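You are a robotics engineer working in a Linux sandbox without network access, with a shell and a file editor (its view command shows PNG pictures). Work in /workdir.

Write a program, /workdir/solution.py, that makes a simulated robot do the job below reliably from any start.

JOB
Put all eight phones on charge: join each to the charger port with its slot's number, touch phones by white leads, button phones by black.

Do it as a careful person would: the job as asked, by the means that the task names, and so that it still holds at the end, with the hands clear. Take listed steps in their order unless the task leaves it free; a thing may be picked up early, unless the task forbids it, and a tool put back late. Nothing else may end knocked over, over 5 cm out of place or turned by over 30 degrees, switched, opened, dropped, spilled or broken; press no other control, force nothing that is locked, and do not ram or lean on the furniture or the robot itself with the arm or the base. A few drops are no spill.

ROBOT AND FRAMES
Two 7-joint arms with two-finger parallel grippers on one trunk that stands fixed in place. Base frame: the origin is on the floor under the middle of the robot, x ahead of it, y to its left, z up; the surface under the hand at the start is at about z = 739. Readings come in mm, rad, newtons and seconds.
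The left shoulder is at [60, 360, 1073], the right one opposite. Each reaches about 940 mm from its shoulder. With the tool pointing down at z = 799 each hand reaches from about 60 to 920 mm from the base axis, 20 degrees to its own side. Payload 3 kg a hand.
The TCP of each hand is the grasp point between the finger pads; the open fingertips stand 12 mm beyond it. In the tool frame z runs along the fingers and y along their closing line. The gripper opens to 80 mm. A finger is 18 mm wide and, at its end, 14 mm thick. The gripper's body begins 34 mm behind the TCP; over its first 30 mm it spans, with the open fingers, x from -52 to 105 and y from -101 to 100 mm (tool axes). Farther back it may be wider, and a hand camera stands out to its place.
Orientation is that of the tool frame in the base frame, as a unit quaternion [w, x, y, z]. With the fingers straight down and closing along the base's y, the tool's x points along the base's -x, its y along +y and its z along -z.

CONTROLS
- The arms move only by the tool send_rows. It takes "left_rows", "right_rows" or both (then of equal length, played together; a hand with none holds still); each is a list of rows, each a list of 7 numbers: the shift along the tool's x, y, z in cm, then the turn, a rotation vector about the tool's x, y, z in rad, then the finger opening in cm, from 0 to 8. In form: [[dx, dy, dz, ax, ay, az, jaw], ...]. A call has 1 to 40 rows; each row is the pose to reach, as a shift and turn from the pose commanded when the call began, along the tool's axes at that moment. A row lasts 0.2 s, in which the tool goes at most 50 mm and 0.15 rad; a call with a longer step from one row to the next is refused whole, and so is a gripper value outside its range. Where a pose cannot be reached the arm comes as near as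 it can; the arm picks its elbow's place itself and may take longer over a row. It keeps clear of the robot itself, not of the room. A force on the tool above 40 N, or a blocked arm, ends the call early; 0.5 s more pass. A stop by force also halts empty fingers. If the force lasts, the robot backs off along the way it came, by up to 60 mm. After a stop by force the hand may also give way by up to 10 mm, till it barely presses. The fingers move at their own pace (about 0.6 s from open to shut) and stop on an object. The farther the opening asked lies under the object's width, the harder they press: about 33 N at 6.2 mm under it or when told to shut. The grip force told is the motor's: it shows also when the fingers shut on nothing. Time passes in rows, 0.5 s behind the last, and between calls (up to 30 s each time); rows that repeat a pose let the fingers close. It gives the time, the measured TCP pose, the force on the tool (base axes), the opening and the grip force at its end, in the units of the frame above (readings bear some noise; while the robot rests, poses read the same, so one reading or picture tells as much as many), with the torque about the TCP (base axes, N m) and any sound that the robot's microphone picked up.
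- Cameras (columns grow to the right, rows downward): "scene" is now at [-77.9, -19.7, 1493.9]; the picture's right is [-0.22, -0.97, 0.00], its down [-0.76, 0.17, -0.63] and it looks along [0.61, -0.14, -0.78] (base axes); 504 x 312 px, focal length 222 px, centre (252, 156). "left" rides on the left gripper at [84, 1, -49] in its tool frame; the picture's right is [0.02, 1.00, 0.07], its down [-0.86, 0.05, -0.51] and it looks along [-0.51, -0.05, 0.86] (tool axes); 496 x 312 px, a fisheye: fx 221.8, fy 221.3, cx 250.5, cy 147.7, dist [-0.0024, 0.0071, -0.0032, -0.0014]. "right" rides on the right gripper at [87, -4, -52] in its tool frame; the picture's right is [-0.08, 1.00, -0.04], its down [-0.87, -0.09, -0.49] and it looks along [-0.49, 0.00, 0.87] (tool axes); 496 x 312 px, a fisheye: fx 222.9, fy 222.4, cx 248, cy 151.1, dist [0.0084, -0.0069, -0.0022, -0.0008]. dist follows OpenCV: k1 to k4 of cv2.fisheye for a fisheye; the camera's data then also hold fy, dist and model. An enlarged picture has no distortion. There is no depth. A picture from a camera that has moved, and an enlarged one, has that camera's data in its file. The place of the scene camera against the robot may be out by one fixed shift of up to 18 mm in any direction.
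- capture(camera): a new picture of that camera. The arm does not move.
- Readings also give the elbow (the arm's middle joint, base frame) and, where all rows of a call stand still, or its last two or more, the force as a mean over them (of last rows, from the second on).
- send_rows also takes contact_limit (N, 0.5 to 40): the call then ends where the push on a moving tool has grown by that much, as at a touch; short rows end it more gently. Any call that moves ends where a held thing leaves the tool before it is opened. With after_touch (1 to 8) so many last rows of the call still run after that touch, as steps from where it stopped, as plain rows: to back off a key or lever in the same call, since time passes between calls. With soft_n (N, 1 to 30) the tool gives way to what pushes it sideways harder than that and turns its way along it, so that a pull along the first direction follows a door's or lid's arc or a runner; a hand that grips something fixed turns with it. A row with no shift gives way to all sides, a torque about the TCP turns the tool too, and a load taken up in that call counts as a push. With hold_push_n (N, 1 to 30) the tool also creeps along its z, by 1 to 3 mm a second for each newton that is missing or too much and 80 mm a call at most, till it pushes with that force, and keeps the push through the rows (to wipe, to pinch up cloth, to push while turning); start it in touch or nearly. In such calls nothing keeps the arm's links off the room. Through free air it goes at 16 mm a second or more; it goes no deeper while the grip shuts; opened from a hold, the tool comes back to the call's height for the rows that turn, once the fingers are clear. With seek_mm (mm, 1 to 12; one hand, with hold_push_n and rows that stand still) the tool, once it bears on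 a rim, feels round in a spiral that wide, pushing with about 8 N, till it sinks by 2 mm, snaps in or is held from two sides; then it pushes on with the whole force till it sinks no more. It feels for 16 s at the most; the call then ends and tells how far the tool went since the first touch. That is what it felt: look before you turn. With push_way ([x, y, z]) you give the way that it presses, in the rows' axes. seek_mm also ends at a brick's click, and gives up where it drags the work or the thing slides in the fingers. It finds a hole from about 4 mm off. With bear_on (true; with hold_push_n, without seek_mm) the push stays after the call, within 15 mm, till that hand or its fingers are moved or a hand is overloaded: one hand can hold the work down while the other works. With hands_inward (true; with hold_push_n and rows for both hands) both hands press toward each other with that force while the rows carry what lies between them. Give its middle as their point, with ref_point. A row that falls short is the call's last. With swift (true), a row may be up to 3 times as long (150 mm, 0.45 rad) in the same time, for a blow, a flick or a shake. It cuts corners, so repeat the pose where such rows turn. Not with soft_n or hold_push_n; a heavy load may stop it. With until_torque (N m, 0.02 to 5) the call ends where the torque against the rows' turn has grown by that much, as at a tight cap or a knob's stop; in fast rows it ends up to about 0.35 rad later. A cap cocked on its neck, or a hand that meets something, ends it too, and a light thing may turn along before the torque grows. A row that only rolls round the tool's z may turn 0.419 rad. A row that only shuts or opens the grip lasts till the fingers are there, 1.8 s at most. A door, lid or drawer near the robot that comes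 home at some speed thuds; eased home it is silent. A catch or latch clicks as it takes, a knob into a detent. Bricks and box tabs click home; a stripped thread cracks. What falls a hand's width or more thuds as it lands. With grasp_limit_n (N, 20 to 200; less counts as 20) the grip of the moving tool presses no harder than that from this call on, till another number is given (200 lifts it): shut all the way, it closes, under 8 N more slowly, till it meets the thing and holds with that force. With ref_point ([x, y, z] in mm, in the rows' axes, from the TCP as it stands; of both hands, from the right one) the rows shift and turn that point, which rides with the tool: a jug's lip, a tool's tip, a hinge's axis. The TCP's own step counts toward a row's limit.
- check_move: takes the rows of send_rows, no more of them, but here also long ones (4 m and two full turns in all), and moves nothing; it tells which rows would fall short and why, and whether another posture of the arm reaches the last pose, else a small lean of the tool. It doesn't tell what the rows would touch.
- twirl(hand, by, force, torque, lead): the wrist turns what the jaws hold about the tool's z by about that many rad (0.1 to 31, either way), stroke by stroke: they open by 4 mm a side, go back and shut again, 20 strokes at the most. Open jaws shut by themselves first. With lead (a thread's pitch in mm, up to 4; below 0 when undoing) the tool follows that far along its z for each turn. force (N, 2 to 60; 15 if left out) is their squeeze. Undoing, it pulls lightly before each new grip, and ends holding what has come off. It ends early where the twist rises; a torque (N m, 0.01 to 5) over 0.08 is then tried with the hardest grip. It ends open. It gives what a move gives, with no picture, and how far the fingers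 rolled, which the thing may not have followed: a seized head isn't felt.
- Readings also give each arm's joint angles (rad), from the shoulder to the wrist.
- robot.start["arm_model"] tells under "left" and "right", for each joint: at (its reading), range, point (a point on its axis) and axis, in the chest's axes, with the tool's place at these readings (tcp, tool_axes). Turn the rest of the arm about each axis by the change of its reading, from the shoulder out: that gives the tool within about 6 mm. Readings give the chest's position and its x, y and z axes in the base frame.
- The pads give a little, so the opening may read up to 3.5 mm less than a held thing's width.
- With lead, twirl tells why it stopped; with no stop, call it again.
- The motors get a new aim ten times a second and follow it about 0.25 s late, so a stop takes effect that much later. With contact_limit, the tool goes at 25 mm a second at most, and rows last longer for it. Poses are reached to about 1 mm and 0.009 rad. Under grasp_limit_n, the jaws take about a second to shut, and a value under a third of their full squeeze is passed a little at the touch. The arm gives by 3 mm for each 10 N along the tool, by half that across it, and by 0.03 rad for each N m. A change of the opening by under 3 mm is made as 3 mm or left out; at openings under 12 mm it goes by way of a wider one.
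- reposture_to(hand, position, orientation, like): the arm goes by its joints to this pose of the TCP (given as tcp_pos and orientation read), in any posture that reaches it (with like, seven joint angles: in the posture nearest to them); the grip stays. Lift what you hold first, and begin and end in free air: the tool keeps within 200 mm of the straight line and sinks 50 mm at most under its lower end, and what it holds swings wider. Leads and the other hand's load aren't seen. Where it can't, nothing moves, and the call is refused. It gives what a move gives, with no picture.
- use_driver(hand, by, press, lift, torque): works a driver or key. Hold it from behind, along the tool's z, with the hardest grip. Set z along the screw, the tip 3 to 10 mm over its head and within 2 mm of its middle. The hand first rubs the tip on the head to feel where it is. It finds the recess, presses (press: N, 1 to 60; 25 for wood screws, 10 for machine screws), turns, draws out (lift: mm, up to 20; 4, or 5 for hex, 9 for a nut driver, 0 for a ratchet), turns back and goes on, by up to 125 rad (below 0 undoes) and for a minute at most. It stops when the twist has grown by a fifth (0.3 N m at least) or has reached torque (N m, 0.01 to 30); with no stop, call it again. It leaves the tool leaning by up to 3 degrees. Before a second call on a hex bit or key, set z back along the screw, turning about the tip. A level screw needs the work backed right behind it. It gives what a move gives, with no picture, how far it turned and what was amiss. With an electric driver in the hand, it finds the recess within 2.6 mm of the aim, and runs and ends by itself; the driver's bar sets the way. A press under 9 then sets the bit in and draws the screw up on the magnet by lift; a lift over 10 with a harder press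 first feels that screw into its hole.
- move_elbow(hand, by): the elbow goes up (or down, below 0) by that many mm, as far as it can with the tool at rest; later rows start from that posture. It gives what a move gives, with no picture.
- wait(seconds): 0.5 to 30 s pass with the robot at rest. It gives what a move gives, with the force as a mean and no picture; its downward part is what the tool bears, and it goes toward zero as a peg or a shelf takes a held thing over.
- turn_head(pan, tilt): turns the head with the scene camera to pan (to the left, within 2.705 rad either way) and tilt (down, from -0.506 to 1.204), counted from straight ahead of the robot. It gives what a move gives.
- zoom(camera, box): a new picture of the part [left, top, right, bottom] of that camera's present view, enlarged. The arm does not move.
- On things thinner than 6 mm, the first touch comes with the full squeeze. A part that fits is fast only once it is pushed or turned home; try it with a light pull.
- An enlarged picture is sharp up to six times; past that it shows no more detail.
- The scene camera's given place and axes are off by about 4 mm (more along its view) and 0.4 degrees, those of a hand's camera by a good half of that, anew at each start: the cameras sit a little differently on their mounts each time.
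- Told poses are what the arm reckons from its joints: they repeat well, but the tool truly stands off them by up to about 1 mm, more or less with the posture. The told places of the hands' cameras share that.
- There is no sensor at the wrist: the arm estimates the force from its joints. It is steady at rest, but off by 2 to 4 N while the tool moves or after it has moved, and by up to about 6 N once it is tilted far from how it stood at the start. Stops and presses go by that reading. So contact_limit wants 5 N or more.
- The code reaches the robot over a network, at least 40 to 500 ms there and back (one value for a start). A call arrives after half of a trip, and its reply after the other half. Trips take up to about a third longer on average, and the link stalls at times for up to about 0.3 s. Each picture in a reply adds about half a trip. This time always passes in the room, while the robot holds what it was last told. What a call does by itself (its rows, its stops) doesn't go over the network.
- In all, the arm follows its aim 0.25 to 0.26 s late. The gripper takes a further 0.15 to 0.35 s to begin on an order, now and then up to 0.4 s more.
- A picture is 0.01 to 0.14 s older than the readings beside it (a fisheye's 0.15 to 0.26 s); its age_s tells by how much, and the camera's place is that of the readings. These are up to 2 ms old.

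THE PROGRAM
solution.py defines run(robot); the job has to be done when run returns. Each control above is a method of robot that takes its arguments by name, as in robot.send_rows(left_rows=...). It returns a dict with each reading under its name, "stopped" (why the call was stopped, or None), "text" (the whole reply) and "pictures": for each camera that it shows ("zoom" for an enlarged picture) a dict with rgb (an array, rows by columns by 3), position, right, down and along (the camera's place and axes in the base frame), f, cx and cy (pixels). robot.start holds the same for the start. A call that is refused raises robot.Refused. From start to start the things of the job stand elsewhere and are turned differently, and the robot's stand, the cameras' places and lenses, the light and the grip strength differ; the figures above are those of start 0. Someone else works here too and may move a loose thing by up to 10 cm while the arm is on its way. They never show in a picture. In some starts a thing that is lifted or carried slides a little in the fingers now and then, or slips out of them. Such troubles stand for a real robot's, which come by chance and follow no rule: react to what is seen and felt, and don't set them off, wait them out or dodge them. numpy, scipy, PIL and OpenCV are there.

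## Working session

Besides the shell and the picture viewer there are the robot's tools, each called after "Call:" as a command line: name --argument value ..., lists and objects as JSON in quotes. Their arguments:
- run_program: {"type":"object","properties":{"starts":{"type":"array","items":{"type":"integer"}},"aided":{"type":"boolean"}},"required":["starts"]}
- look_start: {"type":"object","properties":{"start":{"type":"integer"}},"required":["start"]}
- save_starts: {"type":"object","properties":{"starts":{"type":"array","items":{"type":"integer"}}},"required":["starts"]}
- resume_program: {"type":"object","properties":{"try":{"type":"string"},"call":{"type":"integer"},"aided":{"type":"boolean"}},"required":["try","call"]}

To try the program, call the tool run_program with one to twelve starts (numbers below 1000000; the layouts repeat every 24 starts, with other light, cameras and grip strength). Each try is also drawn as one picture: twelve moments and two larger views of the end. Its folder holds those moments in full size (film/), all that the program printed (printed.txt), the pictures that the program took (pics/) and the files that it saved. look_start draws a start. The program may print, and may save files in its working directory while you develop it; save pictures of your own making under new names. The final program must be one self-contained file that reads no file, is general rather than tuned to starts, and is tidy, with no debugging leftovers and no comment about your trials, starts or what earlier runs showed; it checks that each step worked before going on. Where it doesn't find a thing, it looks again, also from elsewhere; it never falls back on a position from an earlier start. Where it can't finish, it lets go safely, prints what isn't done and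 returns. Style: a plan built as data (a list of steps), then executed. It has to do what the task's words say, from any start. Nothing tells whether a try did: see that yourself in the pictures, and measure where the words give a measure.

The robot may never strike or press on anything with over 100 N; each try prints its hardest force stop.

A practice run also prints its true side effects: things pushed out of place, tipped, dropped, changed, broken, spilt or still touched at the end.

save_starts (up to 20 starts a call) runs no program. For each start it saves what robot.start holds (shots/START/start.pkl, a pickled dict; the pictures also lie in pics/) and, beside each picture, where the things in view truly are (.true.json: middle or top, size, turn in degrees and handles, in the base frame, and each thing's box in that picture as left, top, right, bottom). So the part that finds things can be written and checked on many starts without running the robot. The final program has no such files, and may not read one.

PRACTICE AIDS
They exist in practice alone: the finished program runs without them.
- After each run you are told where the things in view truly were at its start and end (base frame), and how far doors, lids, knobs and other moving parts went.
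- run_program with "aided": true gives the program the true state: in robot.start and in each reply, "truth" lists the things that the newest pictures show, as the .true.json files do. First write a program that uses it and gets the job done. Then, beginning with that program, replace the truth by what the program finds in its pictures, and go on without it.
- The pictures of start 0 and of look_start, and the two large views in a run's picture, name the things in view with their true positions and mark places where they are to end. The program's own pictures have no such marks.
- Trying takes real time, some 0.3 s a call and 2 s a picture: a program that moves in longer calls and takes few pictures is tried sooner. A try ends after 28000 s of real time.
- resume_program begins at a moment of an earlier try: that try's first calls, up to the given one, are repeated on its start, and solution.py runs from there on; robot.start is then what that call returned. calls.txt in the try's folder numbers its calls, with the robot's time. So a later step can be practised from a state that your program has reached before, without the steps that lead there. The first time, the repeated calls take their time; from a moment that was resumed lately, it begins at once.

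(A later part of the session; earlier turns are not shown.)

```bash
cd /workdir && cat parts/80_job.py
```

```text
# ---------------------------------------------------------------- the ways of a lead

# A plugged lead's free end waits in a lane beside the charger: on the left (1) or on the right (-1).
LANE_START, LANE_END = 245.0, 400.0
HANGING = 435.0   # a lead held this high hangs clear of the bench
SPRING = 0.6      # by this angle the bend in a lead's middle turns its plugs off the line between them


def inward(lane):
    return -lane * np.pi / 2


def lane_for(number, side, reach=300):
    """The lane on that side, unless it begins too far from the port."""
    return side if LANE_START - side * PORTS[number][1] < reach else -side


def crossing(start, lane):
    """The places by which a hanging lead goes round the station to a lane, if it has to."""
    return [vec(-95, y, HANGING + 25) for y in (np.clip(start[1], -220, 220), 150 * lane) if start[1] * lane < 60]


def from_hanging(far_end, ending):
    """The poses that stand a hanging lead's end on a spot in a lane and lay the lead toward the ports."""
    lane = np.sign(far_end[1])
    hang = far_end + vec(0, -75 * lane, HANGING), attitude(inward(lane), LEAN)
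    middle = vec(-60, (hang[0][1] + 2 * ending[0][0][1]) / 3, 190), attitude(1.5 * inward(lane), LEAN / 2)
    return [hang, hang, raised(hang, -95), middle]


def to_port(plug, port, far_end):
    """The way to take a lying charger plug, stretch its lead out and bring it into the port."""
    grasp, ending, lane = grasp_pose(plug), way_in(plug, port), np.sign(far_end[1])
    x, y, _ = grasp[0]
    high = vec(np.clip(x, -45, 150), y if x < 0 else np.sign(y) * max(abs(y), 240), 330)
    yaws = np.linspace(plug.yaw % (2 * np.pi), inward(lane) % (2 * np.pi), 4)[1:]
    corners = [(place, attitude(yaw, LEAN / 2)) for place, yaw in zip(crossing(high, lane), yaws)]
    return Way(grasp, [(high, grasp[1]), *corners, *from_hanging(far_end, ending)], ending)


def to_socket(plug, socket):
    """The way to take a lying phone plug and bring it into the socket."""
    grasp, ending = grasp_pose(plug), way_in(plug, socket)
    middle = vec(-20, (grasp[0][1] + ending[0][0][1]) / 2, ending[0][0][2] - 20)
    return Way(grasp, [(middle, attitude(plug.yaw + wrapped(np.pi - plug.yaw) / 2, 0))], ending)


def plug_in(arm, kind, held, way, chain, mouth):
    """Bring the held plug along the way and seat it; if that fails, put it down again."""
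    retreats = [(way.grasp, [])]
    try:
        carry(arm, chain, kind)
        retreats = [(way.grasp, way.through)]
        if kind is CHARGER_PLUG:
            (place, _), (hang, _) = way.through[-1], way.through[-2]
            retreats[:0] = [((vec(x, place[1], 22), attitude(inward(np.sign(hang[1])), lift)), way.through[-1:])
                            for x in (-90, -60) for lift in (LEAN, LEAN / 2)]
        return deliver(arm, kind, held, mouth)
    except Setback:
        if np.linalg.norm(arm.position - mouth) < 60:
            arm.follow(approach(mouth, kind, held)[::-1])
        put_down(arm, retreats)
        raise


def take_and_plug_in(arms, plug, mouth, way_for):
    """Plug in a plug as it lies; returns the arm and where it found the mouth, or None if no arm can."""
    arm = set_out(arms, way_for(plug))
    if not arm:
        return None
    note("take", arm.name, plug.kind.width, plug.place, np.degrees(plug.yaw))  # dev
    if not look_closer(arm, plug, raised(grasp_pose(plug), 60)):
        raise Setback("the plug is not where it was")
    way = way_for(plug)
    chain = arm.plan_on(way) if plug.lies_well else None
    if chain is None:
        arm.glide(arm.position + 40 * EZ, jaw=20)
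        return None
    return arm, plug_in(arm, plug.kind, pick(arm, plug), way, [way.above, *chain], mouth)


# ---------------------------------------------------------------- moving a lead on the bench

@dataclass
class Hold:
    """A place to take a lead, so far behind a plug; yaw is the way toward that plug's tip."""
    behind: float
    centre: np.ndarray
    yaw: float
    skew: float
    lift: float
    jaw: float
    litter: float

    def tool(self, turned, lift):
        return attitude(self.yaw + self.skew + turned, lift)

    def pose(self, centre, turned=0.0):
        tool = self.tool(turned, self.lift)
        return vec(*(centre - 5 * tool[:, 2])[:2], finger_drop(tool)), tool


def holds_on(chart, plug, cord, random):
    """The places where the hand has room to take the lead, the likeliest first."""
    jaw, cord = plug.kind.width + 9, cord[4:]
    litter = chart.littered(plug.at(-11), plug.yaw, (-10, 11), (jaw / 2 - 1, jaw / 2 + 15))
    holds = [Hold(0, plug.at(-11), plug.yaw, flip, lift, jaw, litter)
             for lift in (0, 0.3, LEAN, -0.3) for flip in (0, np.pi)]
    for i in range(4, 62, 2):
        yaw = bearing(cord[i - 2] - cord[i + 2])
        for skew in span(1, 0.25) if chart.read(chart.clutter, cord[i - 2:i + 3]).min() > 0.5 else ():
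            jaw = 18 + 22 * abs(np.tan(skew))
            litter = chart.littered(cord[i], yaw + skew, (-10, 11), (jaw / 2 - 2, jaw / 2 + 16))
            holds += [Hold(21 + 4 * i, cord[i], yaw, skew + flip, lift, jaw, litter)
                      for flip in (0, np.pi) for lift in (0, 0.25, -0.25, -0.45) if litter < 10]
    roomy = [hold for hold in holds if hand_gap(hold.pose(hold.centre)) > 6]
    return sorted(roomy, key=lambda hold: hold.behind + hold.jaw + min(hold.litter, 40)
                  + abs(hold.lift) * (150 if hold.behind else 15) + random.uniform(0, 15))


def crowding(chart, cord, spot):
    """How much of other leads lies around a spot."""
    return chart.littered(spot, np.pi / 2, (-25, 26), (0.5, 36), cord)


def lane_spots(xs, ys, lane):
    return grid(xs, lane * np.array(ys), [0]).reshape(-1, 3)


def laid_end(number, spot):
    """The phone plug of a plugged lead as it lies on a spot, pointing away from the port."""
    kind = PHONE_PLUGS[COLOURS[number]]
    return Plug(kind, COLOURS[number], spot + kind.thick / 2 * EZ, bearing(spot - PORTS[number]))


def laid_plug(spot, lane, curl):
    """How a charger plug comes to lie that is put down on a spot; curl is the side its lead bends to."""
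    yaw = curl * SPRING + inward(lane)
    return Plug(CHARGER_PLUG, "", spot + 15 * heading(yaw) + CHARGER_PLUG.thick / 2 * EZ, yaw)


def laying_out(hold, lane, spot):
    """Ways to lift a lead clear and lay it along a lane, the held end toward the charger."""
    start, height = hold.pose(hold.centre), HANGING - min(hold.behind, 160)
    x, y, _ = start[0]
    high = vec(np.clip(x, -45, 180), y if x < -40 else np.sign(y) * max(abs(y), 280), height)
    hang = vec(np.clip(spot[0], -80, 0), lane * (min(lane * spot[1] + 280, LANE_END) - 70), height)
    behind_rack = [raised(start, 220)] * int(x > 150 and abs(y) < 280)
    corners = [high, *(crossing(high, lane) or [(high + hang) / 2]), hang]
    least = wrapped(inward(lane) - hold.yaw)
    for tilt in (0, 0.6):
        for turned in (least, least - np.copysign(2 * np.pi, least))[:1 + (abs(least) > 2)]:
            aloft = [(place, turn(EX * lane * tilt * share) @ hold.tool(share * turned, 0))
                     for place, share in zip(corners, np.linspace(0, 1, len(corners)))]
            end = hold.pose(spot + lane * min(hold.behind, 60) * EY, turned)
            yield Way(start, [*behind_rack, *aloft, aloft[-1], raised(aloft[-1], -75)], [raised(end, 60), end])


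def shifting(hold, laid):
    """The way to lay a plugged lead's free end anew, round the charger's front if it changes lanes."""
    turned, round_front = wrapped(laid.yaw - hold.yaw), []
    if laid.place[1] * hold.centre[1] < 0:
        turned = wrapped(np.pi - hold.yaw) + wrapped(laid.yaw - np.pi)
        round_front = [(vec(-120, 0, 230), hold.tool(wrapped(np.pi - hold.yaw), 0))]
    end = hold.pose(laid.at(-hold.behind - 11), turned)
    return Way(hold.pose(hold.centre), round_front, [raised(end, 70), end])


def dragging(hold):
    """Ways to draw a lead over the bench, from the wall into the open."""
    start, side = hold.pose(hold.centre), np.sign(hold.centre[1])
    for y in (400, 370):
        path = [hold.pose(vec(x, side * y, 0)) for x in (min(hold.centre[0], 245), 90)]
        yield Way(start, [], [raised(start, 100), start, *path])


def take_hold(arms, plug, holds, ways):
    """Shut the fingers at the first hold from which an arm can go one of the ways."""
    reachable = (hold for hold in holds[:80] if any(len(arm.postures([hold.pose(hold.centre)])) for arm in arms))
    choices = [(hold, way) for hold in islice(reachable, 12) for way in ways(hold)]
    easy = ((hold, way) for hold, way in choices
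            if hold.behind == choices[0][0].behind and any(arm.effort(way) < 0.6 for arm in arms))
    for hold, way in [*islice(easy, 1), *choices]:
        arm = set_out(arms, way)
        chain = arm and arm.plan_on(way)
        if chain is not None:
            break
    else:
        raise Setback("no hand has room to take the lead")
    note("move_lead", arm.name, plug.colour, plug.kind.width, plug.place, np.degrees(plug.yaw), "hold", hold.behind, hold.skew, hold.lift, hold.litter, "to", way.ending[-1][0])  # dev
    if hold.behind == 0 and look_closer(arm, plug, raised(way.grasp, 60)):
        hold.centre, hold.yaw = plug.at(-11), plug.yaw
    grasp = hold.pose(hold.centre)
    floor = touch_bench(arm, grasp, hold.jaw)
    rise = max(floor + (0.3 if hold.behind else 0.7), 4.5 if hold.litter >= 10 else -9)
    arm.follow([raised(grasp, rise)])
    close_on(arm)
    return arm, way, chain, rise


def drag_lead(arms, plug, holds):
    arm, way, _, rise = take_hold(arms, plug, holds, dragging)
    arm.follow([raised(pose, rise + 1.5) for pose in way.ending[2:]], pace=12)
    release(arm)


def move_lead(arms, plug, holds, ways):
    """Lift a lead and put it down another way; returns where."""
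    arm, way, chain, rise = take_hold(arms, plug, holds, ways)
    try:
        carry(arm, [way.above, *chain, raised(way.ending[-1], 14)])
    except Setback:
        put_down(arm, [(way.grasp, [])])
        raise
    arm.follow([raised(way.ending[-1], rise + 2)], pace=5)
    release(arm)
    return way.ending[-1][0]


# ---------------------------------------------------------------- the job

class Job:
    def __init__(self, robot):
        self.robot = robot
        self.arms = left, right = Arm(robot, "left"), Arm(robot, "right")
        left.other, right.other = right, left
        self.arm_at = {1: left, -1: right}
        self.random = np.random.default_rng(0)
        self.in_port = {}      # port number: the spot to which its lead's end was laid
        self.in_phone = set()
        self.tried = []        # the spots used for the present lead
        self.other_ends = []   # where the other leads' phone plugs lay when the present lead was taken
        self.efforts = {}

    def clear_view(self):
        for arm in self.arms:
            if not arm.swing(PARKED):
                raise Setback(f"the {arm.name} arm can't be parked")

    def find_station(self):
        find_station(self.robot, self.arms)

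    def calibrate(self, side):
        calibrate(self.arm_at[side])

    def charts(self, colour, sides, stands):
        """Charts from one stand after another, with their charger plugs and phone plugs."""
        for side in sides:
            for stand in stands:
                chart = survey(self.arms, side, stand)
                if chart:
                    plugs = chart.plugs(colour)
                    note("plugs", [(p.kind.width, *p.place[:2].round().astype(int).tolist(), round(np.degrees(p.yaw)), round(float(p.likeness), 2)) for p in plugs])  # dev
                    yield (chart, [plug for plug in plugs if plug.kind is CHARGER_PLUG],
                           [plug for plug in plugs if plug.kind is not CHARGER_PLUG])

    def lane_chart(self, lane):
        chart = survey(self.arms, lane, OVER_LANE) or survey(self.arms, lane, OVER_SIDE)
        if not chart:
            raise Setback("no hand can look at the lane")
        return chart

    def effort(self, way):
        key = np.round([place for place, _ in (way.grasp, *way.through, *way.ending)]).tobytes()
        if key not in self.efforts:
            self.efforts[key] = min(arm.effort(way) for arm in self.arms)
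        return self.efforts[key]

    def wear(self, spot):
        """How often spots near this one have been tried in vain."""
        return sum(max(0, 1 - np.linalg.norm(spot - earlier) / 60) for earlier in self.tried)

    def good_ends(self, number, chart, cord, reach):
        """Spots in the chart's lane from which a phone plug can be taken to its phone, the best first."""
        lane = chart.side
        ys = np.unique(np.clip(lane * PORTS[number][1] + reach - vec(0, 25, 50), LANE_START, LANE_END))

        def cost(spot):
            confusion = sum(np.linalg.norm(spot - other) < 55 for other in self.other_ends)
            return (np.linalg.norm((spot - vec(-70, lane * ys.max(), 0)) / (100, 200, 1)) + confusion
                    + crowding(chart, cord, spot - 15 * lane * EY) / 170 + self.wear(spot))

        return (spot for spot in sorted(lane_spots(np.arange(-120, 1, 15), ys, lane), key=cost)
                if hand_gap(grasp_pose(laid_end(number, spot))) > 15
                and self.effort(to_socket(laid_end(number, spot), SOCKETS[number])) < 1.3)

    def loose_plugs(self, colour, side):
        """A chart with plugs of loose leads, charger plugs if any show, and with all its phone plugs."""
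        stands = [OVER_SIDE if colour == "white" and not self.tried else OVER_LANE, OVER_BACK]
        seen = []
        for chart, chargers, ends in self.charts(colour, (side, -side), stands):
            plain = [plug for plug in chargers if plug.likeness > 0.82]
            if plain:
                return chart, sorted(plain, key=lambda plug: abs(plug.place[0] + 40) + 2 * chart.beside(plug)), ends
            seen += [(chart, [plug], ends) for plug in chargers + ends]
        if not seen:
            raise Setback(f"no loose {colour} lead is to be seen")
        return max(seen, key=lambda sighting: sighting[1][0].likeness + self.random.uniform(0, 0.05))

    def take_to_port(self, number, chart, plug, ends):
        """Plug in a lead as it lies; False if no arm can."""
        port, cord, own_end = PORTS[number], chart.cord(plug), chart.partner(plug, ends)
        self.other_ends = [end.place for end in ends if end is not own_end]
        for far_end in islice(self.good_ends(number, chart, cord, 315), 6):
            note("far end", far_end)  # dev
            self.tried.append(far_end)
            seated = take_and_plug_in(self.arms, plug, port, lambda plug: to_port(plug, port, far_end))
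            if seated:
                self.in_port[number], self.seated = far_end, (seated[0].side, seated[1])
            if seated or not plug.lies_well:
                return bool(seated)
        return False

    def port_effort(self, number, plug, lane):
        """How hard it would be to take a charger plug to its port from the way it lies."""
        port = PORTS[number]
        far_ends = lane_spots([-90, -30], [min(lane * port[1] + 300, LANE_END)], lane)
        return min(self.effort(to_port(plug, port, far_end)) for far_end in far_ends)

    def lay_ready(self, number, chart, plug):
        """Move a lead toward where its plug can be taken to the port; returns the side it is on then."""
        cord, lane = chart.cord(plug), lane_for(number, chart.side)
        holds = holds_on(chart, plug, cord, self.random)
        if holds and holds[0].behind and holds[0].centre[0] > 200:
            drag_lead(self.arms, plug, holds)
            return chart.side
        curl = 1 if (cord[-1] - plug.place) @ heading(plug.yaw + np.pi / 2) > 0 else -1
        target = chart if chart.side == lane else self.lane_chart(lane)

        def cost(spot):
            laid = laid_plug(spot, lane, curl)
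            return ((self.port_effort(number, laid, lane) if hand_gap(grasp_pose(laid)) > 12 else 9)
                    + abs(lane * spot[1] - 170) / 400 + self.wear(spot) + crowding(target, cord, spot) / 300)

        spots = sorted([*lane_spots([-90, -50], [140, 190], lane), *lane_spots([0, 40], [215], lane),
                        *lane_spots([-85, -115], [80], lane)], key=cost)[:3]
        note("lay_ready", curl, [(round(float(cost(s)), 1), *s[:2].astype(int).tolist()) for s in spots])  # dev
        self.tried.append(spots[0])
        move_lead(self.arms, plug, holds, lambda hold: (way for spot in spots for way in laying_out(hold, lane, spot)))
        return lane

    def plug_charger(self, number, side):
        for _ in range(5):
            chart, plugs, ends = self.loose_plugs(COLOURS[number], side)
            for plug in plugs if chart.side == lane_for(number, chart.side) else ():
                note("takeable?", plug.kind.width, plug.place, np.degrees(plug.yaw), "litter", chart.beside(plug))  # dev
                if (plug.kind is CHARGER_PLUG and chart.beside(plug) < 10
                        and self.port_effort(number, plug, chart.side) < 3
                        and self.take_to_port(number, chart, plug, ends)):
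                    return
            side = self.lay_ready(number, chart, plugs[0])
        raise Setback(f"no {COLOURS[number]} lead could be laid ready")

    def free_end(self, number):
        """A chart with the phone plug of the lead in that port, if it lies on the bench."""
        port, expected = PORTS[number], self.in_port[number]
        lane = np.sign(expected[1])
        for chart, chargers, ends in self.charts(COLOURS[number], (lane, -lane), [OVER_LANE, OVER_SIDE]):
            taken = [chart.partner(plug, ends) for plug in chargers]
            free = [end for end in ends if end not in taken and np.linalg.norm(end.place - port) < CORD + 30
                    and all(np.linalg.norm(end.place - place) > 12 for place in self.other_ends)]
            merits = {end: end.likeness + 0.06 * unit(end.place - port) @ heading(end.yaw)
                      - np.linalg.norm(end.place - expected) / 3000 for end in free}
            if free and max(merits.values()) > 0.78:
                return chart, max(free, key=merits.get)
        return None, None

    def shift_end(self, number, chart, plug):
        """Put the free end of a plugged lead where leaning fingers can take it."""
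        cord, target = chart.cord(plug), chart
        # A flat plug needs slack in its cord to lie flat.
        reach = 300 if plug.kind.pin_round else 275 if plug.lies_well else LANE_START
        if lane_for(number, chart.side, reach) != chart.side:
            target = self.lane_chart(-chart.side)
            self.other_ends += [end.place for end in target.plugs(plug.colour) if end.kind is plug.kind]
        ends = [laid_end(number, spot) for spot in islice(self.good_ends(number, target, cord[:40], 265), 2)]
        self.tried += [end.place for end in ends[:1]]
        self.in_port[number] = move_lead(self.arms, plug, holds_on(chart, plug, cord, self.random),
                                         lambda hold: [shifting(hold, end) for end in ends])

    def plug_phone(self, number):
        socket = np.mean([arm.sockets[number] for arm in self.arms], 0)
        for _ in range(4):
            chart, plug = self.free_end(number)
            if not plug:
                break
            note("takeable?", plug.kind.width, plug.place, np.degrees(plug.yaw), "litter", chart.beside(plug), "off", plug.place - self.in_port[number])  # dev
            if chart.beside(plug) < 10 and take_and_plug_in(self.arms, plug, socket,
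                                                             lambda plug: to_socket(plug, socket)):
                self.in_phone.add(number)
                return
            self.shift_end(number, chart, plug)
        raise Setback("the lead's free end could not be taken")

    def connect(self, number, side):
        if number not in self.in_port:
            self.plug_charger(number, side)
            snapshot(self, self.index)  # dev
        self.plug_phone(number)
        self.tried = []

    def inspect(self):
        for arm in self.arms:
            for stand in ((vec(0, arm.side * 60, 330), attitude(np.pi, -0.15)), (vec(-90, arm.side * 60, 270), attitude(np.pi, -0.45))):
                if arm.travel(arm.postures([stand], WITH_CORDS)):
                    keep(f"inspect{CALLS[0]}", tuple(arm.look(middle, radius) for middle, radius in [(vec(0, 0, 40), 130), (vec(128, 88, 160), 95), (vec(128, -88, 160), 95)]))  # dev

    def withdraw(self):
        for arm in self.arms:
            arm.park()
        self.robot.zoom(camera="scene", box=[190, 90, 314, 190])  # dev


PLAN = [("clear_view",), ("find_station",), ("calibrate", 1), ("calibrate", -1),
        ("connect", 8, -1), ("connect", 7, -1), ("connect", 6, 1), ("connect", 5, 1),
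        ("connect", 4, -1), ("connect", 3, -1), ("connect", 2, 1), ("connect", 1, 1),
        ("inspect",), ("withdraw",)]
TRIES = 3


def run(robot):
    robot, job, first = dev_start(robot)  # dev
    for job.index, (name, *arguments) in list(enumerate(PLAN))[first:]:
        for attempt in range(TRIES):
            note("STEP", name, *arguments)  # dev
            snapshot(job, job.index)  # dev
            try:
                getattr(job, name)(*arguments)
                break
            except Setback as setback:
                note("SETBACK", setback)  # dev
                for arm in job.arms:
                    if arm.frame is not BASE and arm.position[2] < 100:
                        release(arm)
        else:
            print("Not done:", name, *arguments)
            if name != "connect":
                return job.withdraw()
```

```bash
cd /workdir && cat parts/30_kin.py parts/50_arm.py
```

```text
# ---------------------------------------------------------------- the arm's shape and reach

def hand_spheres():
    """Rows of x, y, z, radius in the tool frame that cover the gripper, opened for a plug."""
    body = [(x, y, z, 5) for y in np.linspace(-97, 97, 17)
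            for x, z in ((-14, -39), (14, -39), (-21, -62), (21, -62), (-20, -115), (20, -115))]
    back_box = [(-50, y, z, 2) for y in (-16, 0, 16) for z in (-53, -70, -86)]
    camera = [(93, 0, -63, 20), (68, 0, -78, 9), (48, 0, -88, 9)]
    wrist = [(0, 0, z, 50) for z in (-135, -170, -207, -240)] + [(0, -62, -138, 30)]
    fingers = [(x, side * y, z, 2) for side in (-1, 1) for x in (-7, 7)
               for y, z in ((10, 10), (23, 10), (23, -6), (35, -24))]
    return np.array(fingers + body + back_box + camera + wrist, float)


HAND = hand_spheres()


def box_gap(centres, radii, boxes):
    """Smallest distance of each set of spheres (..., n, 3) from the boxes."""
    gaps = [np.linalg.norm(np.maximum(np.maximum(low - centres, centres - high), 0), axis=-1)
            for low, high in boxes]
    return (np.min(gaps, 0) - radii).min(-1)


def placed(spheres, position, axes):
    return position[..., None, :] + spheres[:, :3] @ np.swapaxes(axes, -1, -2)


def hand_gap(pose, boxes=FIXTURES):
    return box_gap(placed(HAND, *pose), HAND[:, 3], boxes)


class Linkage:
    """Forward and inverse kinematics of one arm, for many postures at once."""

    LINK_RADII = vec(70, 70, 62, 62, 62, 62, 58, 58, 36, 36, 52, 52)

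    def __init__(self, model, chest, frame):
        origin, axes = frame
        self.zero = np.array(model["at"])
        self.low, self.high = np.array(model["range"]).T
        self.points = (np.array(model["point"]) + chest - origin) @ axes
        self.axes = unit(np.array(model["axis"]) @ axes)
        self.tcp = (np.array(model["tcp"]) + chest - origin) @ axes
        self.tool = axes.T @ np.array(model["tool_axes"]).T
        self.cross = [np.cross(np.eye(3), axis) for axis in self.axes]

    def forward(self, q):
        """TCP, tool axes, joint places and joint axes of the postures q (n, 7)."""
        rot, shift = np.tile(np.eye(3), (len(q), 1, 1)), np.zeros((len(q), 3))
        points, axes = [], []
        for i, cross in enumerate(self.cross):
            points.append(rot @ self.points[i] + shift)
            axes.append(rot @ self.axes[i])
            angle = (q[:, i] - self.zero[i])[:, None, None]
            rot = rot @ (np.eye(3) + np.sin(angle) * cross + (1 - np.cos(angle)) * (cross @ cross))
            shift = points[-1] - rot @ self.points[i]
        return rot @ self.tcp + shift, rot @ self.tool, np.stack(points, 1), np.stack(axes, 1)

    def pose(self, q):
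        return tuple(part[0] for part in self.forward(q[None])[:2])

    def inverse(self, q, position, tool=None, steps=15, ease=0.0):
        """Postures near q that reach the pose, and which of them do.

        Without tool axes only the place counts; ease draws the joints off their ends.
        """
        weight = 0.0 if tool is None else 0.3
        for step in range(steps):
            tcp, now, points, axes = self.forward(q)
            twist = 0 * tcp if tool is None else rotvec_of(tool @ np.swapaxes(now, 1, 2))
            error = np.hstack([(position - tcp) / 1000, twist * weight])
            jac_t = np.concatenate([np.cross(axes, tcp[:, None] - points) / 1000, axes * weight], 2)
            jac = np.swapaxes(jac_t, 1, 2)
            drift = np.exp(8 * (self.low - q)) - np.exp(8 * (q - self.high))
            drift *= (ease if step < steps - 6 else 0) / (np.abs(drift).max(1, keepdims=True) + 0.03)
            rest = error[..., None] - jac @ drift[..., None]
            change = drift + (jac_t @ np.linalg.solve(jac @ jac_t + 1e-5 * np.eye(6), rest))[..., 0]
            change /= np.maximum(1, np.abs(change).max(1, keepdims=True) / 0.3)
            q = np.clip(q + change, self.low + 0.01, self.high - 0.01)
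        return q, np.linalg.norm(error, axis=1) < 3e-4

    def strain(self, q):
        return (np.exp(6 * (self.low - q)) + np.exp(6 * (q - self.high))).sum(-1)

    def link_centres(self, points, axes):
        """Centres of the spheres that cover the arm from the shoulder to the wrist."""
        shoulder, elbow, wrist = points[:, 1], points[:, 3], points[:, 5]
        fore = axes[:, 4] * np.sign(np.sum(axes[:, 4] * (wrist - elbow), 1, keepdims=True))
        side = axes[:, 5]
        return np.stack([
            shoulder + 60 * axes[:, 1], shoulder - 60 * axes[:, 1],
            0.6 * shoulder + 0.4 * points[:, 2], 0.3 * shoulder + 0.7 * points[:, 2],
            elbow + 50 * axes[:, 3], elbow - 50 * axes[:, 3],
            wrist - 290 * fore, wrist - 220 * fore,
            wrist - 150 * fore + 70 * side, wrist - 80 * fore + 85 * side,
            wrist + 78 * side, wrist], 1)


# ---------------------------------------------------------------- moving an arm

BASE = (np.zeros(3), np.eye(3))
PARKED = vec(-0.75, -0.45, 0, 2.25, 0, 1.35, 0)


def body_spheres(own, other, frame):
    """Rows of x, y, z, radius that one arm keeps out of: trunk, head, bases and the parked other arm."""
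    origin, axes = frame
    trunk = [(-150, 0, z, 35) for z in range(800, 1500, 60)] + [(-105, 0, 1490, 70)]
    spheres = [(*(vec(*place) - origin) @ axes, radius) for *place, radius in trunk]
    spheres += [(*linkage.points[0] - drop * EZ, 105) for linkage in (own, other) for drop in range(0, 321, 80)]
    tcp, _, points, joint_axes = other.forward(PARKED[None])
    links = other.link_centres(points, joint_axes)[0]
    spheres += [(*shoulder + 60 * EZ, 165) for shoulder in links[:2]] + [(*tcp[0] + 70 * EZ, 170)]
    return np.vstack([spheres, np.c_[links, Linkage.LINK_RADII + 45]])


def distinct(postures, costs, apart, most):
    """Indices of the cheapest postures that differ from each other."""
    kept, open_costs = [], costs.copy()
    while len(kept) < most and np.isfinite(open_costs).any():
        kept.append(open_costs.argmin())
        open_costs[np.abs(postures - postures[kept[-1]]).max(1) < apart] = np.inf
    return kept


@dataclass
class Way:
    """The poses of a hand that takes something, carries it through free air and ends on an exact path."""
    grasp: tuple
    through: list
    ending: list

    @property
    def above(self):
        return raised(self.grasp, 100)


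class Arm:
    """One arm with its camera, commanded in its own estimate of the bench frame."""

    def __init__(self, robot, name):
        self.robot, self.name = robot, name
        self.side = 1 if name == "left" else -1
        self.other = None
        self.reply = robot.start
        self.jaw = 80.0
        self.heard = ""
        self.mount_error = np.zeros(6)
        self.sockets = dict(SOCKETS)
        self.random = np.random.default_rng(0)
        self.set_frame(BASE)
        self.lens = robot.start["pictures"][name]
        camera = View(self.lens, BASE)
        self.lens_place = (camera.place - self.position) @ self.tool
        self.lens_axes = self.tool.T @ camera.axes

    def set_frame(self, frame):
        start = self.robot.start
        chest = vec(*start["chest position"])
        self.frame = frame
        self.linkage = Linkage(start["arm_model"][self.name], chest, frame)
        self.position, self.tool = self.measured()
        other = Linkage(start["arm_model"]["right" if self.side > 0 else "left"], chest, frame)
        self.body = body_spheres(self.linkage, other, frame)

    def reading(self, what):
        return np.array(self.reply[f"{self.name}_{what}"], float)

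    def measured(self):
        origin, axes = self.frame
        tool = Rotation.from_quat(np.roll(self.reading("orientation"), -1)).as_matrix()
        return (self.reading("tcp_pos") - origin) @ axes, axes.T @ tool

    @property
    def joints(self):
        return self.reading("joint angles")

    @property
    def opening(self):
        return float(self.reading("grip_width"))

    @property
    def force(self):
        return self.reading("contact_force") @ self.frame[1]

    @property
    def camera_place(self):
        return self.position + self.tool @ self.lens_place

    def look(self, point, radius):
        """An enlarged view of the surroundings of a point."""
        seen = ((point - self.position) @ self.tool - self.lens_place) @ self.lens_axes
        off_axis = np.arctan2(np.hypot(*seen[:2]), seen[2])
        pixel = vec(self.lens["cx"], self.lens["cy"]) + self.lens["f"] * off_axis * unit(seen[:2])
        half = self.lens["f"] * np.arctan(radius / np.linalg.norm(seen))
        size = vec(*self.lens["rgb"].shape[1::-1])
        box = np.r_[np.clip(pixel - half, 0, size - 30), np.clip(pixel + half, 30, size)]
        reply = self.robot.zoom(camera=self.name, box=[int(round(v)) for v in box])
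        return View(reply["pictures"]["zoom"], self.frame, self.mount_error)

    def rows(self, poses):
        rows, twist = [], np.zeros(3)
        for place, tool in poses:
            least = rotvec_of(self.tool.T @ tool)
            twist = min(least, least - 2 * np.pi * unit(least), key=lambda way: np.linalg.norm(way - twist))
            rows.append([*(place - self.position) @ self.tool / 10, *twist, self.jaw / 10])
        return {f"{self.name}_rows": np.array(rows).tolist()}

    def follow(self, poses, pace=20.0, jaw=None, rest=0, **options):
        """Go straight from pose to pose, at so many mm a row; False if stopped on the way."""
        self.jaw = self.jaw if jaw is None else jaw
        track = in_steps([(self.position, self.tool), *poses], pace, 0.11)[1:]
        track += track[-1:] * rest
        for first in range(0, len(track), 24):
            part = track[first:first + 24]
            self.reply = self.robot.send_rows(**self.rows(part), **options)
            self.heard += self.reply.get("heard", "")
            if self.reply["stopped"] or "out of reach" in self.reply["text"]:
                if not self.reply["stopped"]: note("SHORT", self.reply["text"][:200], self.joints)  # dev
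                self.position, self.tool = self.measured()
                return False
            self.position, self.tool = part[-1]
        return True

    def glide(self, *places, **options):
        return self.follow([(place, self.tool) for place in places or [self.position]], **options)

    def swing(self, q):
        """Go by the joints to a posture; False if refused or stopped."""
        position, tool = self.linkage.pose(q)
        origin, axes = self.frame
        quaternion = np.roll(Rotation.from_matrix(axes @ tool).as_quat(), 1)
        try:
            self.reply = self.robot.reposture_to(
                hand=self.name, position=(origin + axes @ position).tolist(),
                orientation=quaternion.tolist(), like=q.tolist())
        except self.robot.Refused:
            note("  from", self.name, self.joints, "to", q, position)  # dev
            self.reply = {**self.reply, "stopped": None}
            return False
        self.heard += self.reply.get("heard", "")
        self.position, self.tool = self.measured() if self.reply["stopped"] else (position, tool)
        return not self.reply["stopped"]

    def spheres(self, q):
        tcp, tool, points, axes = self.linkage.forward(q)
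        centres = np.concatenate([self.linkage.link_centres(points, axes), placed(HAND, tcp, tool)], 1)
        return centres, np.r_[Linkage.LINK_RADII, HAND[:, 3]]

    def room(self, q, boxes):
        """For each posture, its gap to the bench, the boxes and the robot with its other arm parked."""
        centres, radii = self.spheres(q)
        padded = radii + 10 * (np.arange(len(radii)) < len(Linkage.LINK_RADII))
        gaps = [box_gap(centres, padded, boxes), (centres[..., 2] - padded).min(1) + 3]
        centres, radii = centres[:, radii > 15], radii[radii > 15]
        from_shoulder = np.linalg.norm(centres[:, None, 8:] - centres[:, :2, None], axis=-1)
        from_body = np.linalg.norm(centres[:, None, 4:] - self.body[:, None, :3], axis=-1) - self.body[:, 3:]
        gaps += [(from_shoulder - radii[8:]).min((1, 2)) - 93, (from_body - radii[4:]).min((1, 2))]
        return np.min(gaps, 0)

    def strains(self, q, track, boxes=FIXTURES, least_room=0):
        """How hard rows along the track would be from each posture; endless if they would fail."""
        worst = np.zeros(len(q))
        for pose in track if len(q) else ():
            was, (q, good) = q, self.linkage.inverse(q, *pose, 6)
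            good &= (np.abs(q - was).max(1) < 0.7) & (self.room(q, boxes) > least_room)
            worst = np.maximum(worst, np.where(good, self.linkage.strain(q), np.inf))
            if np.isinf(worst).all():
                break
        return worst

    def postures(self, poses, boxes=FIXTURES):
        """Postures at the first pose from which rows lead on through the rest, the handiest first."""
        linkage, track = self.linkage, in_steps(poses, 40, 0.25)
        if min(hand_gap(pose, boxes) for pose in track) <= 0:
            return np.zeros((0, 7))
        seeds = np.vstack([self.joints, self.joints + self.random.normal(0, 0.7, (24, 7)),
                           self.random.uniform(linkage.low, linkage.high, (70, 7))]).clip(linkage.low, linkage.high)
        q = np.vstack([q[good] for q, good in (linkage.inverse(seeds, *track[0], 35, ease) for ease in (0, 0.1))])
        costs = 8 * self.strains(q, track, boxes) + np.linalg.norm(q - self.joints, axis=1)
        return q[distinct(q, costs, 0.25, 20)]

    def plans(self, way, last=None):
        """Chains of postures from above the grasp to where the way's ending begins, and their costs."""
        linkage = self.linkage
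        if not len(self.postures([way.grasp])):
            return np.zeros((0, 1, 7)), vec()
        last = self.postures(way.ending) if last is None else last[None]
        chains, costs = last[:, None], self.strains(last, in_steps(way.ending, 40, 0.25), least_room=-6)
        stations = in_steps([way.above, *way.through, way.ending[0]], 125, 0.55)[:-1]
        for index, (place, tool) in list(enumerate(stations))[::-1]:
            if not len(chains):
                break
            parents = np.arange(240) % len(chains)
            wild = self.random.uniform(0, 1, (2, 240, 1)) * (np.arange(240) >= len(chains))[:, None]
            chains, costs = chains[parents], costs[parents]
            jitter = wild[0] * self.random.normal(0, 0.5, (240, 7))
            tilts = wild[1] * self.random.normal(0, 0.25 * (index > 0), (240, 3))
            q, good = linkage.inverse(chains[:, 0] + jitter, place, turn(tilts) @ tool, 11)
            step = np.abs(q - chains[:, 0]).max(1)
            room = np.minimum(self.room(q, FIXTURES), self.room((q + chains[:, 0]) / 2, FIXTURES))
            tolls = (0.05 * (linkage.strain(q) + step ** 2) + 0.3 * np.linalg.norm(tilts, axis=1)
                     + 0.002 * (25 - room).clip(0))
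            costs = np.where(good & (step < 0.9) & (room > 0), costs + tolls, np.inf)
            kept = distinct(q, costs, 0.3, 40)
            chains, costs = np.concatenate([q[kept, None], chains[kept]], 1), costs[kept]
        costs = costs + self.strains(chains[:, 0], in_steps([way.above, way.grasp], 40, 0.25))
        kept = distinct(chains[:, 0], costs, 0.1, 30)
        return chains[kept], costs[kept]

    def effort(self, way):
        return self.plans(way)[1].min(initial=9.0)

    def plan_on(self, way):
        """A chain of postures for the way that begins near the present posture, if there is one."""
        chains, costs = self.plans(way)
        here = self.linkage.inverse(self.joints[None], *way.above)[0]
        changes = np.abs(chains[:, 0] - here).max(1)
        return chains[np.argmin(costs + changes)] if changes.min(initial=9) < 0.6 else None

    def route(self, goal, boxes, margin):
        """A few postures that lead to the goal, found on a roadmap of raised postures between."""
        linkage, random = self.linkage, self.random
        ends = np.array([self.joints, goal])
        tips, end_room = linkage.forward(ends)[0], self.room(ends, boxes)
        share = random.uniform(-0.3, 1.3, (70, 1)).clip(0, 1)
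        wild = random.uniform(0, 1, (70, 1)) ** 2
        places = tips[0] + share * (tips[1] - tips[0]) + wild * random.normal(0, 100, (70, 3))
        places[:, 2] = random.uniform(places[:, 2].clip(0, 420), 480)
        nodes = ends[0] + share * (ends[1] - ends[0]) + wild * random.normal(0, 0.7, (70, 7))
        nodes = linkage.inverse(nodes.clip(linkage.low, linkage.high), places, None, 16, 0.05)[0]
        nodes = np.vstack([ends, nodes[self.room(nodes, boxes) > margin]])

        def passable(start, end):
            q = np.linspace(start, end, 3 + int(np.abs(end - start).max() / 0.06))
            tcp, tool = linkage.forward(q)[:2]
            needed = (end_room - 3 + 0.1 * np.linalg.norm(tcp[:, None] - tips, axis=-1)).min(1)
            stray = np.linalg.norm(tcp[:, None] - np.linspace(tcp[0], tcp[-1], 20), axis=-1).min(1)
            return (stray.max() < 130 and tool[:, 2, 2].max() < 0
                    and tcp[:, 2].min() > tcp[[0, -1], 2].min() - 30
                    and (self.room(q, boxes) >= np.minimum(needed, margin)).all())

        tolls = 0.25 + 2 * linkage.strain(nodes)
        lengths = np.linalg.norm(nodes[:, None] - nodes, axis=-1) + tolls + tolls[:, None]
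        while True:
            toward_goal = dijkstra(lengths, indices=1, return_predecessors=True)[1]
            way = [0]
            while way[-1] != 1:
                if toward_goal[way[-1]] < 0:
                    return None
                way.append(toward_goal[way[-1]])
            shut = [(i, j) for i, j in zip(way, way[1:]) if not passable(nodes[i], nodes[j])]
            if not shut:
                return nodes[way[1:]]
            for i, j in shut:
                lengths[i, j] = lengths[j, i] = 0

    def edge_over(self, q, boxes):
        """Go by rows to where a posture has the tool, if that way is free."""
        pose = self.linkage.pose(q)
        passed = [self.joints[None]]
        for step in in_steps([(self.position, self.tool), pose], 20, 0.11):
            passed.append(self.linkage.inverse(passed[-1], *step, 6)[0])
        room = self.room(np.vstack(passed), boxes)
        note("edge_over", room.min(), room[[0, -1]], passed[-1][0] - q)  # dev
        return room.min() > min(10, room[0] - 3, room[-1] - 3) and self.follow([pose])

    def can_follow(self, poses):
        poses = [(self.position, self.tool), *poses]
        if np.isinf(self.strains(self.joints[None], in_steps(poses, 40, 0.25), least_room=-6)[0]):
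            note("CANNOT follow from", self.joints)  # dev
            return False
        reply = self.robot.check_move(**self.rows(in_steps(poses, 1000, 0.6)[1:41]))
        if "every row" not in reply["text"]: note("CANNOT", reply["text"])  # dev
        return "fall short" not in reply["text"]

    def travel(self, goals, boxes=WITH_CORDS, later=()):
        """Go through free air to one of the postures, from which the later poses can be reached."""
        self.other.park()
        for goal in goals[:3]:
            for margin in (20, 20, 12, 5):
                stops = self.route(goal, boxes, margin)
                if stops is None:
                    note("no route", margin, self.joints, goal)  # dev
                    continue
                if all(self.swing(q) or not self.reply["stopped"] and self.edge_over(q, boxes) for q in stops):
                    if not later or self.can_follow(later):
                        return True
                    break
                if self.reply["stopped"]:
                    raise Setback(f"the {self.name} arm met something on its way")
        return False

    def park(self):
        if np.abs(self.joints - PARKED).max() > 0.2 and not self.travel([PARKED] * 2):
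            raise Setback(f"the {self.name} arm finds no way back")


def set_out(arms, way):
    """Bring the arm that is best for a way above its grasp; returns that arm, if any can do it."""
    offers = []
    for arm in arms:
        chains, costs = arm.plans(way)
        note("plans", arm.name, costs[:3])  # dev
        costs = costs + np.linalg.norm(chains[:, 0] - arm.joints, axis=1) / 10
        if len(chains):
            offers.append((costs.min(), arm, chains[distinct(chains[:, 0], costs, 0.4, 3), 0]))
    for _, arm, goals in sorted(offers, key=lambda offer: offer[0]):
        if arm.travel(goals, later=[way.grasp]):
            return arm
    return None
```

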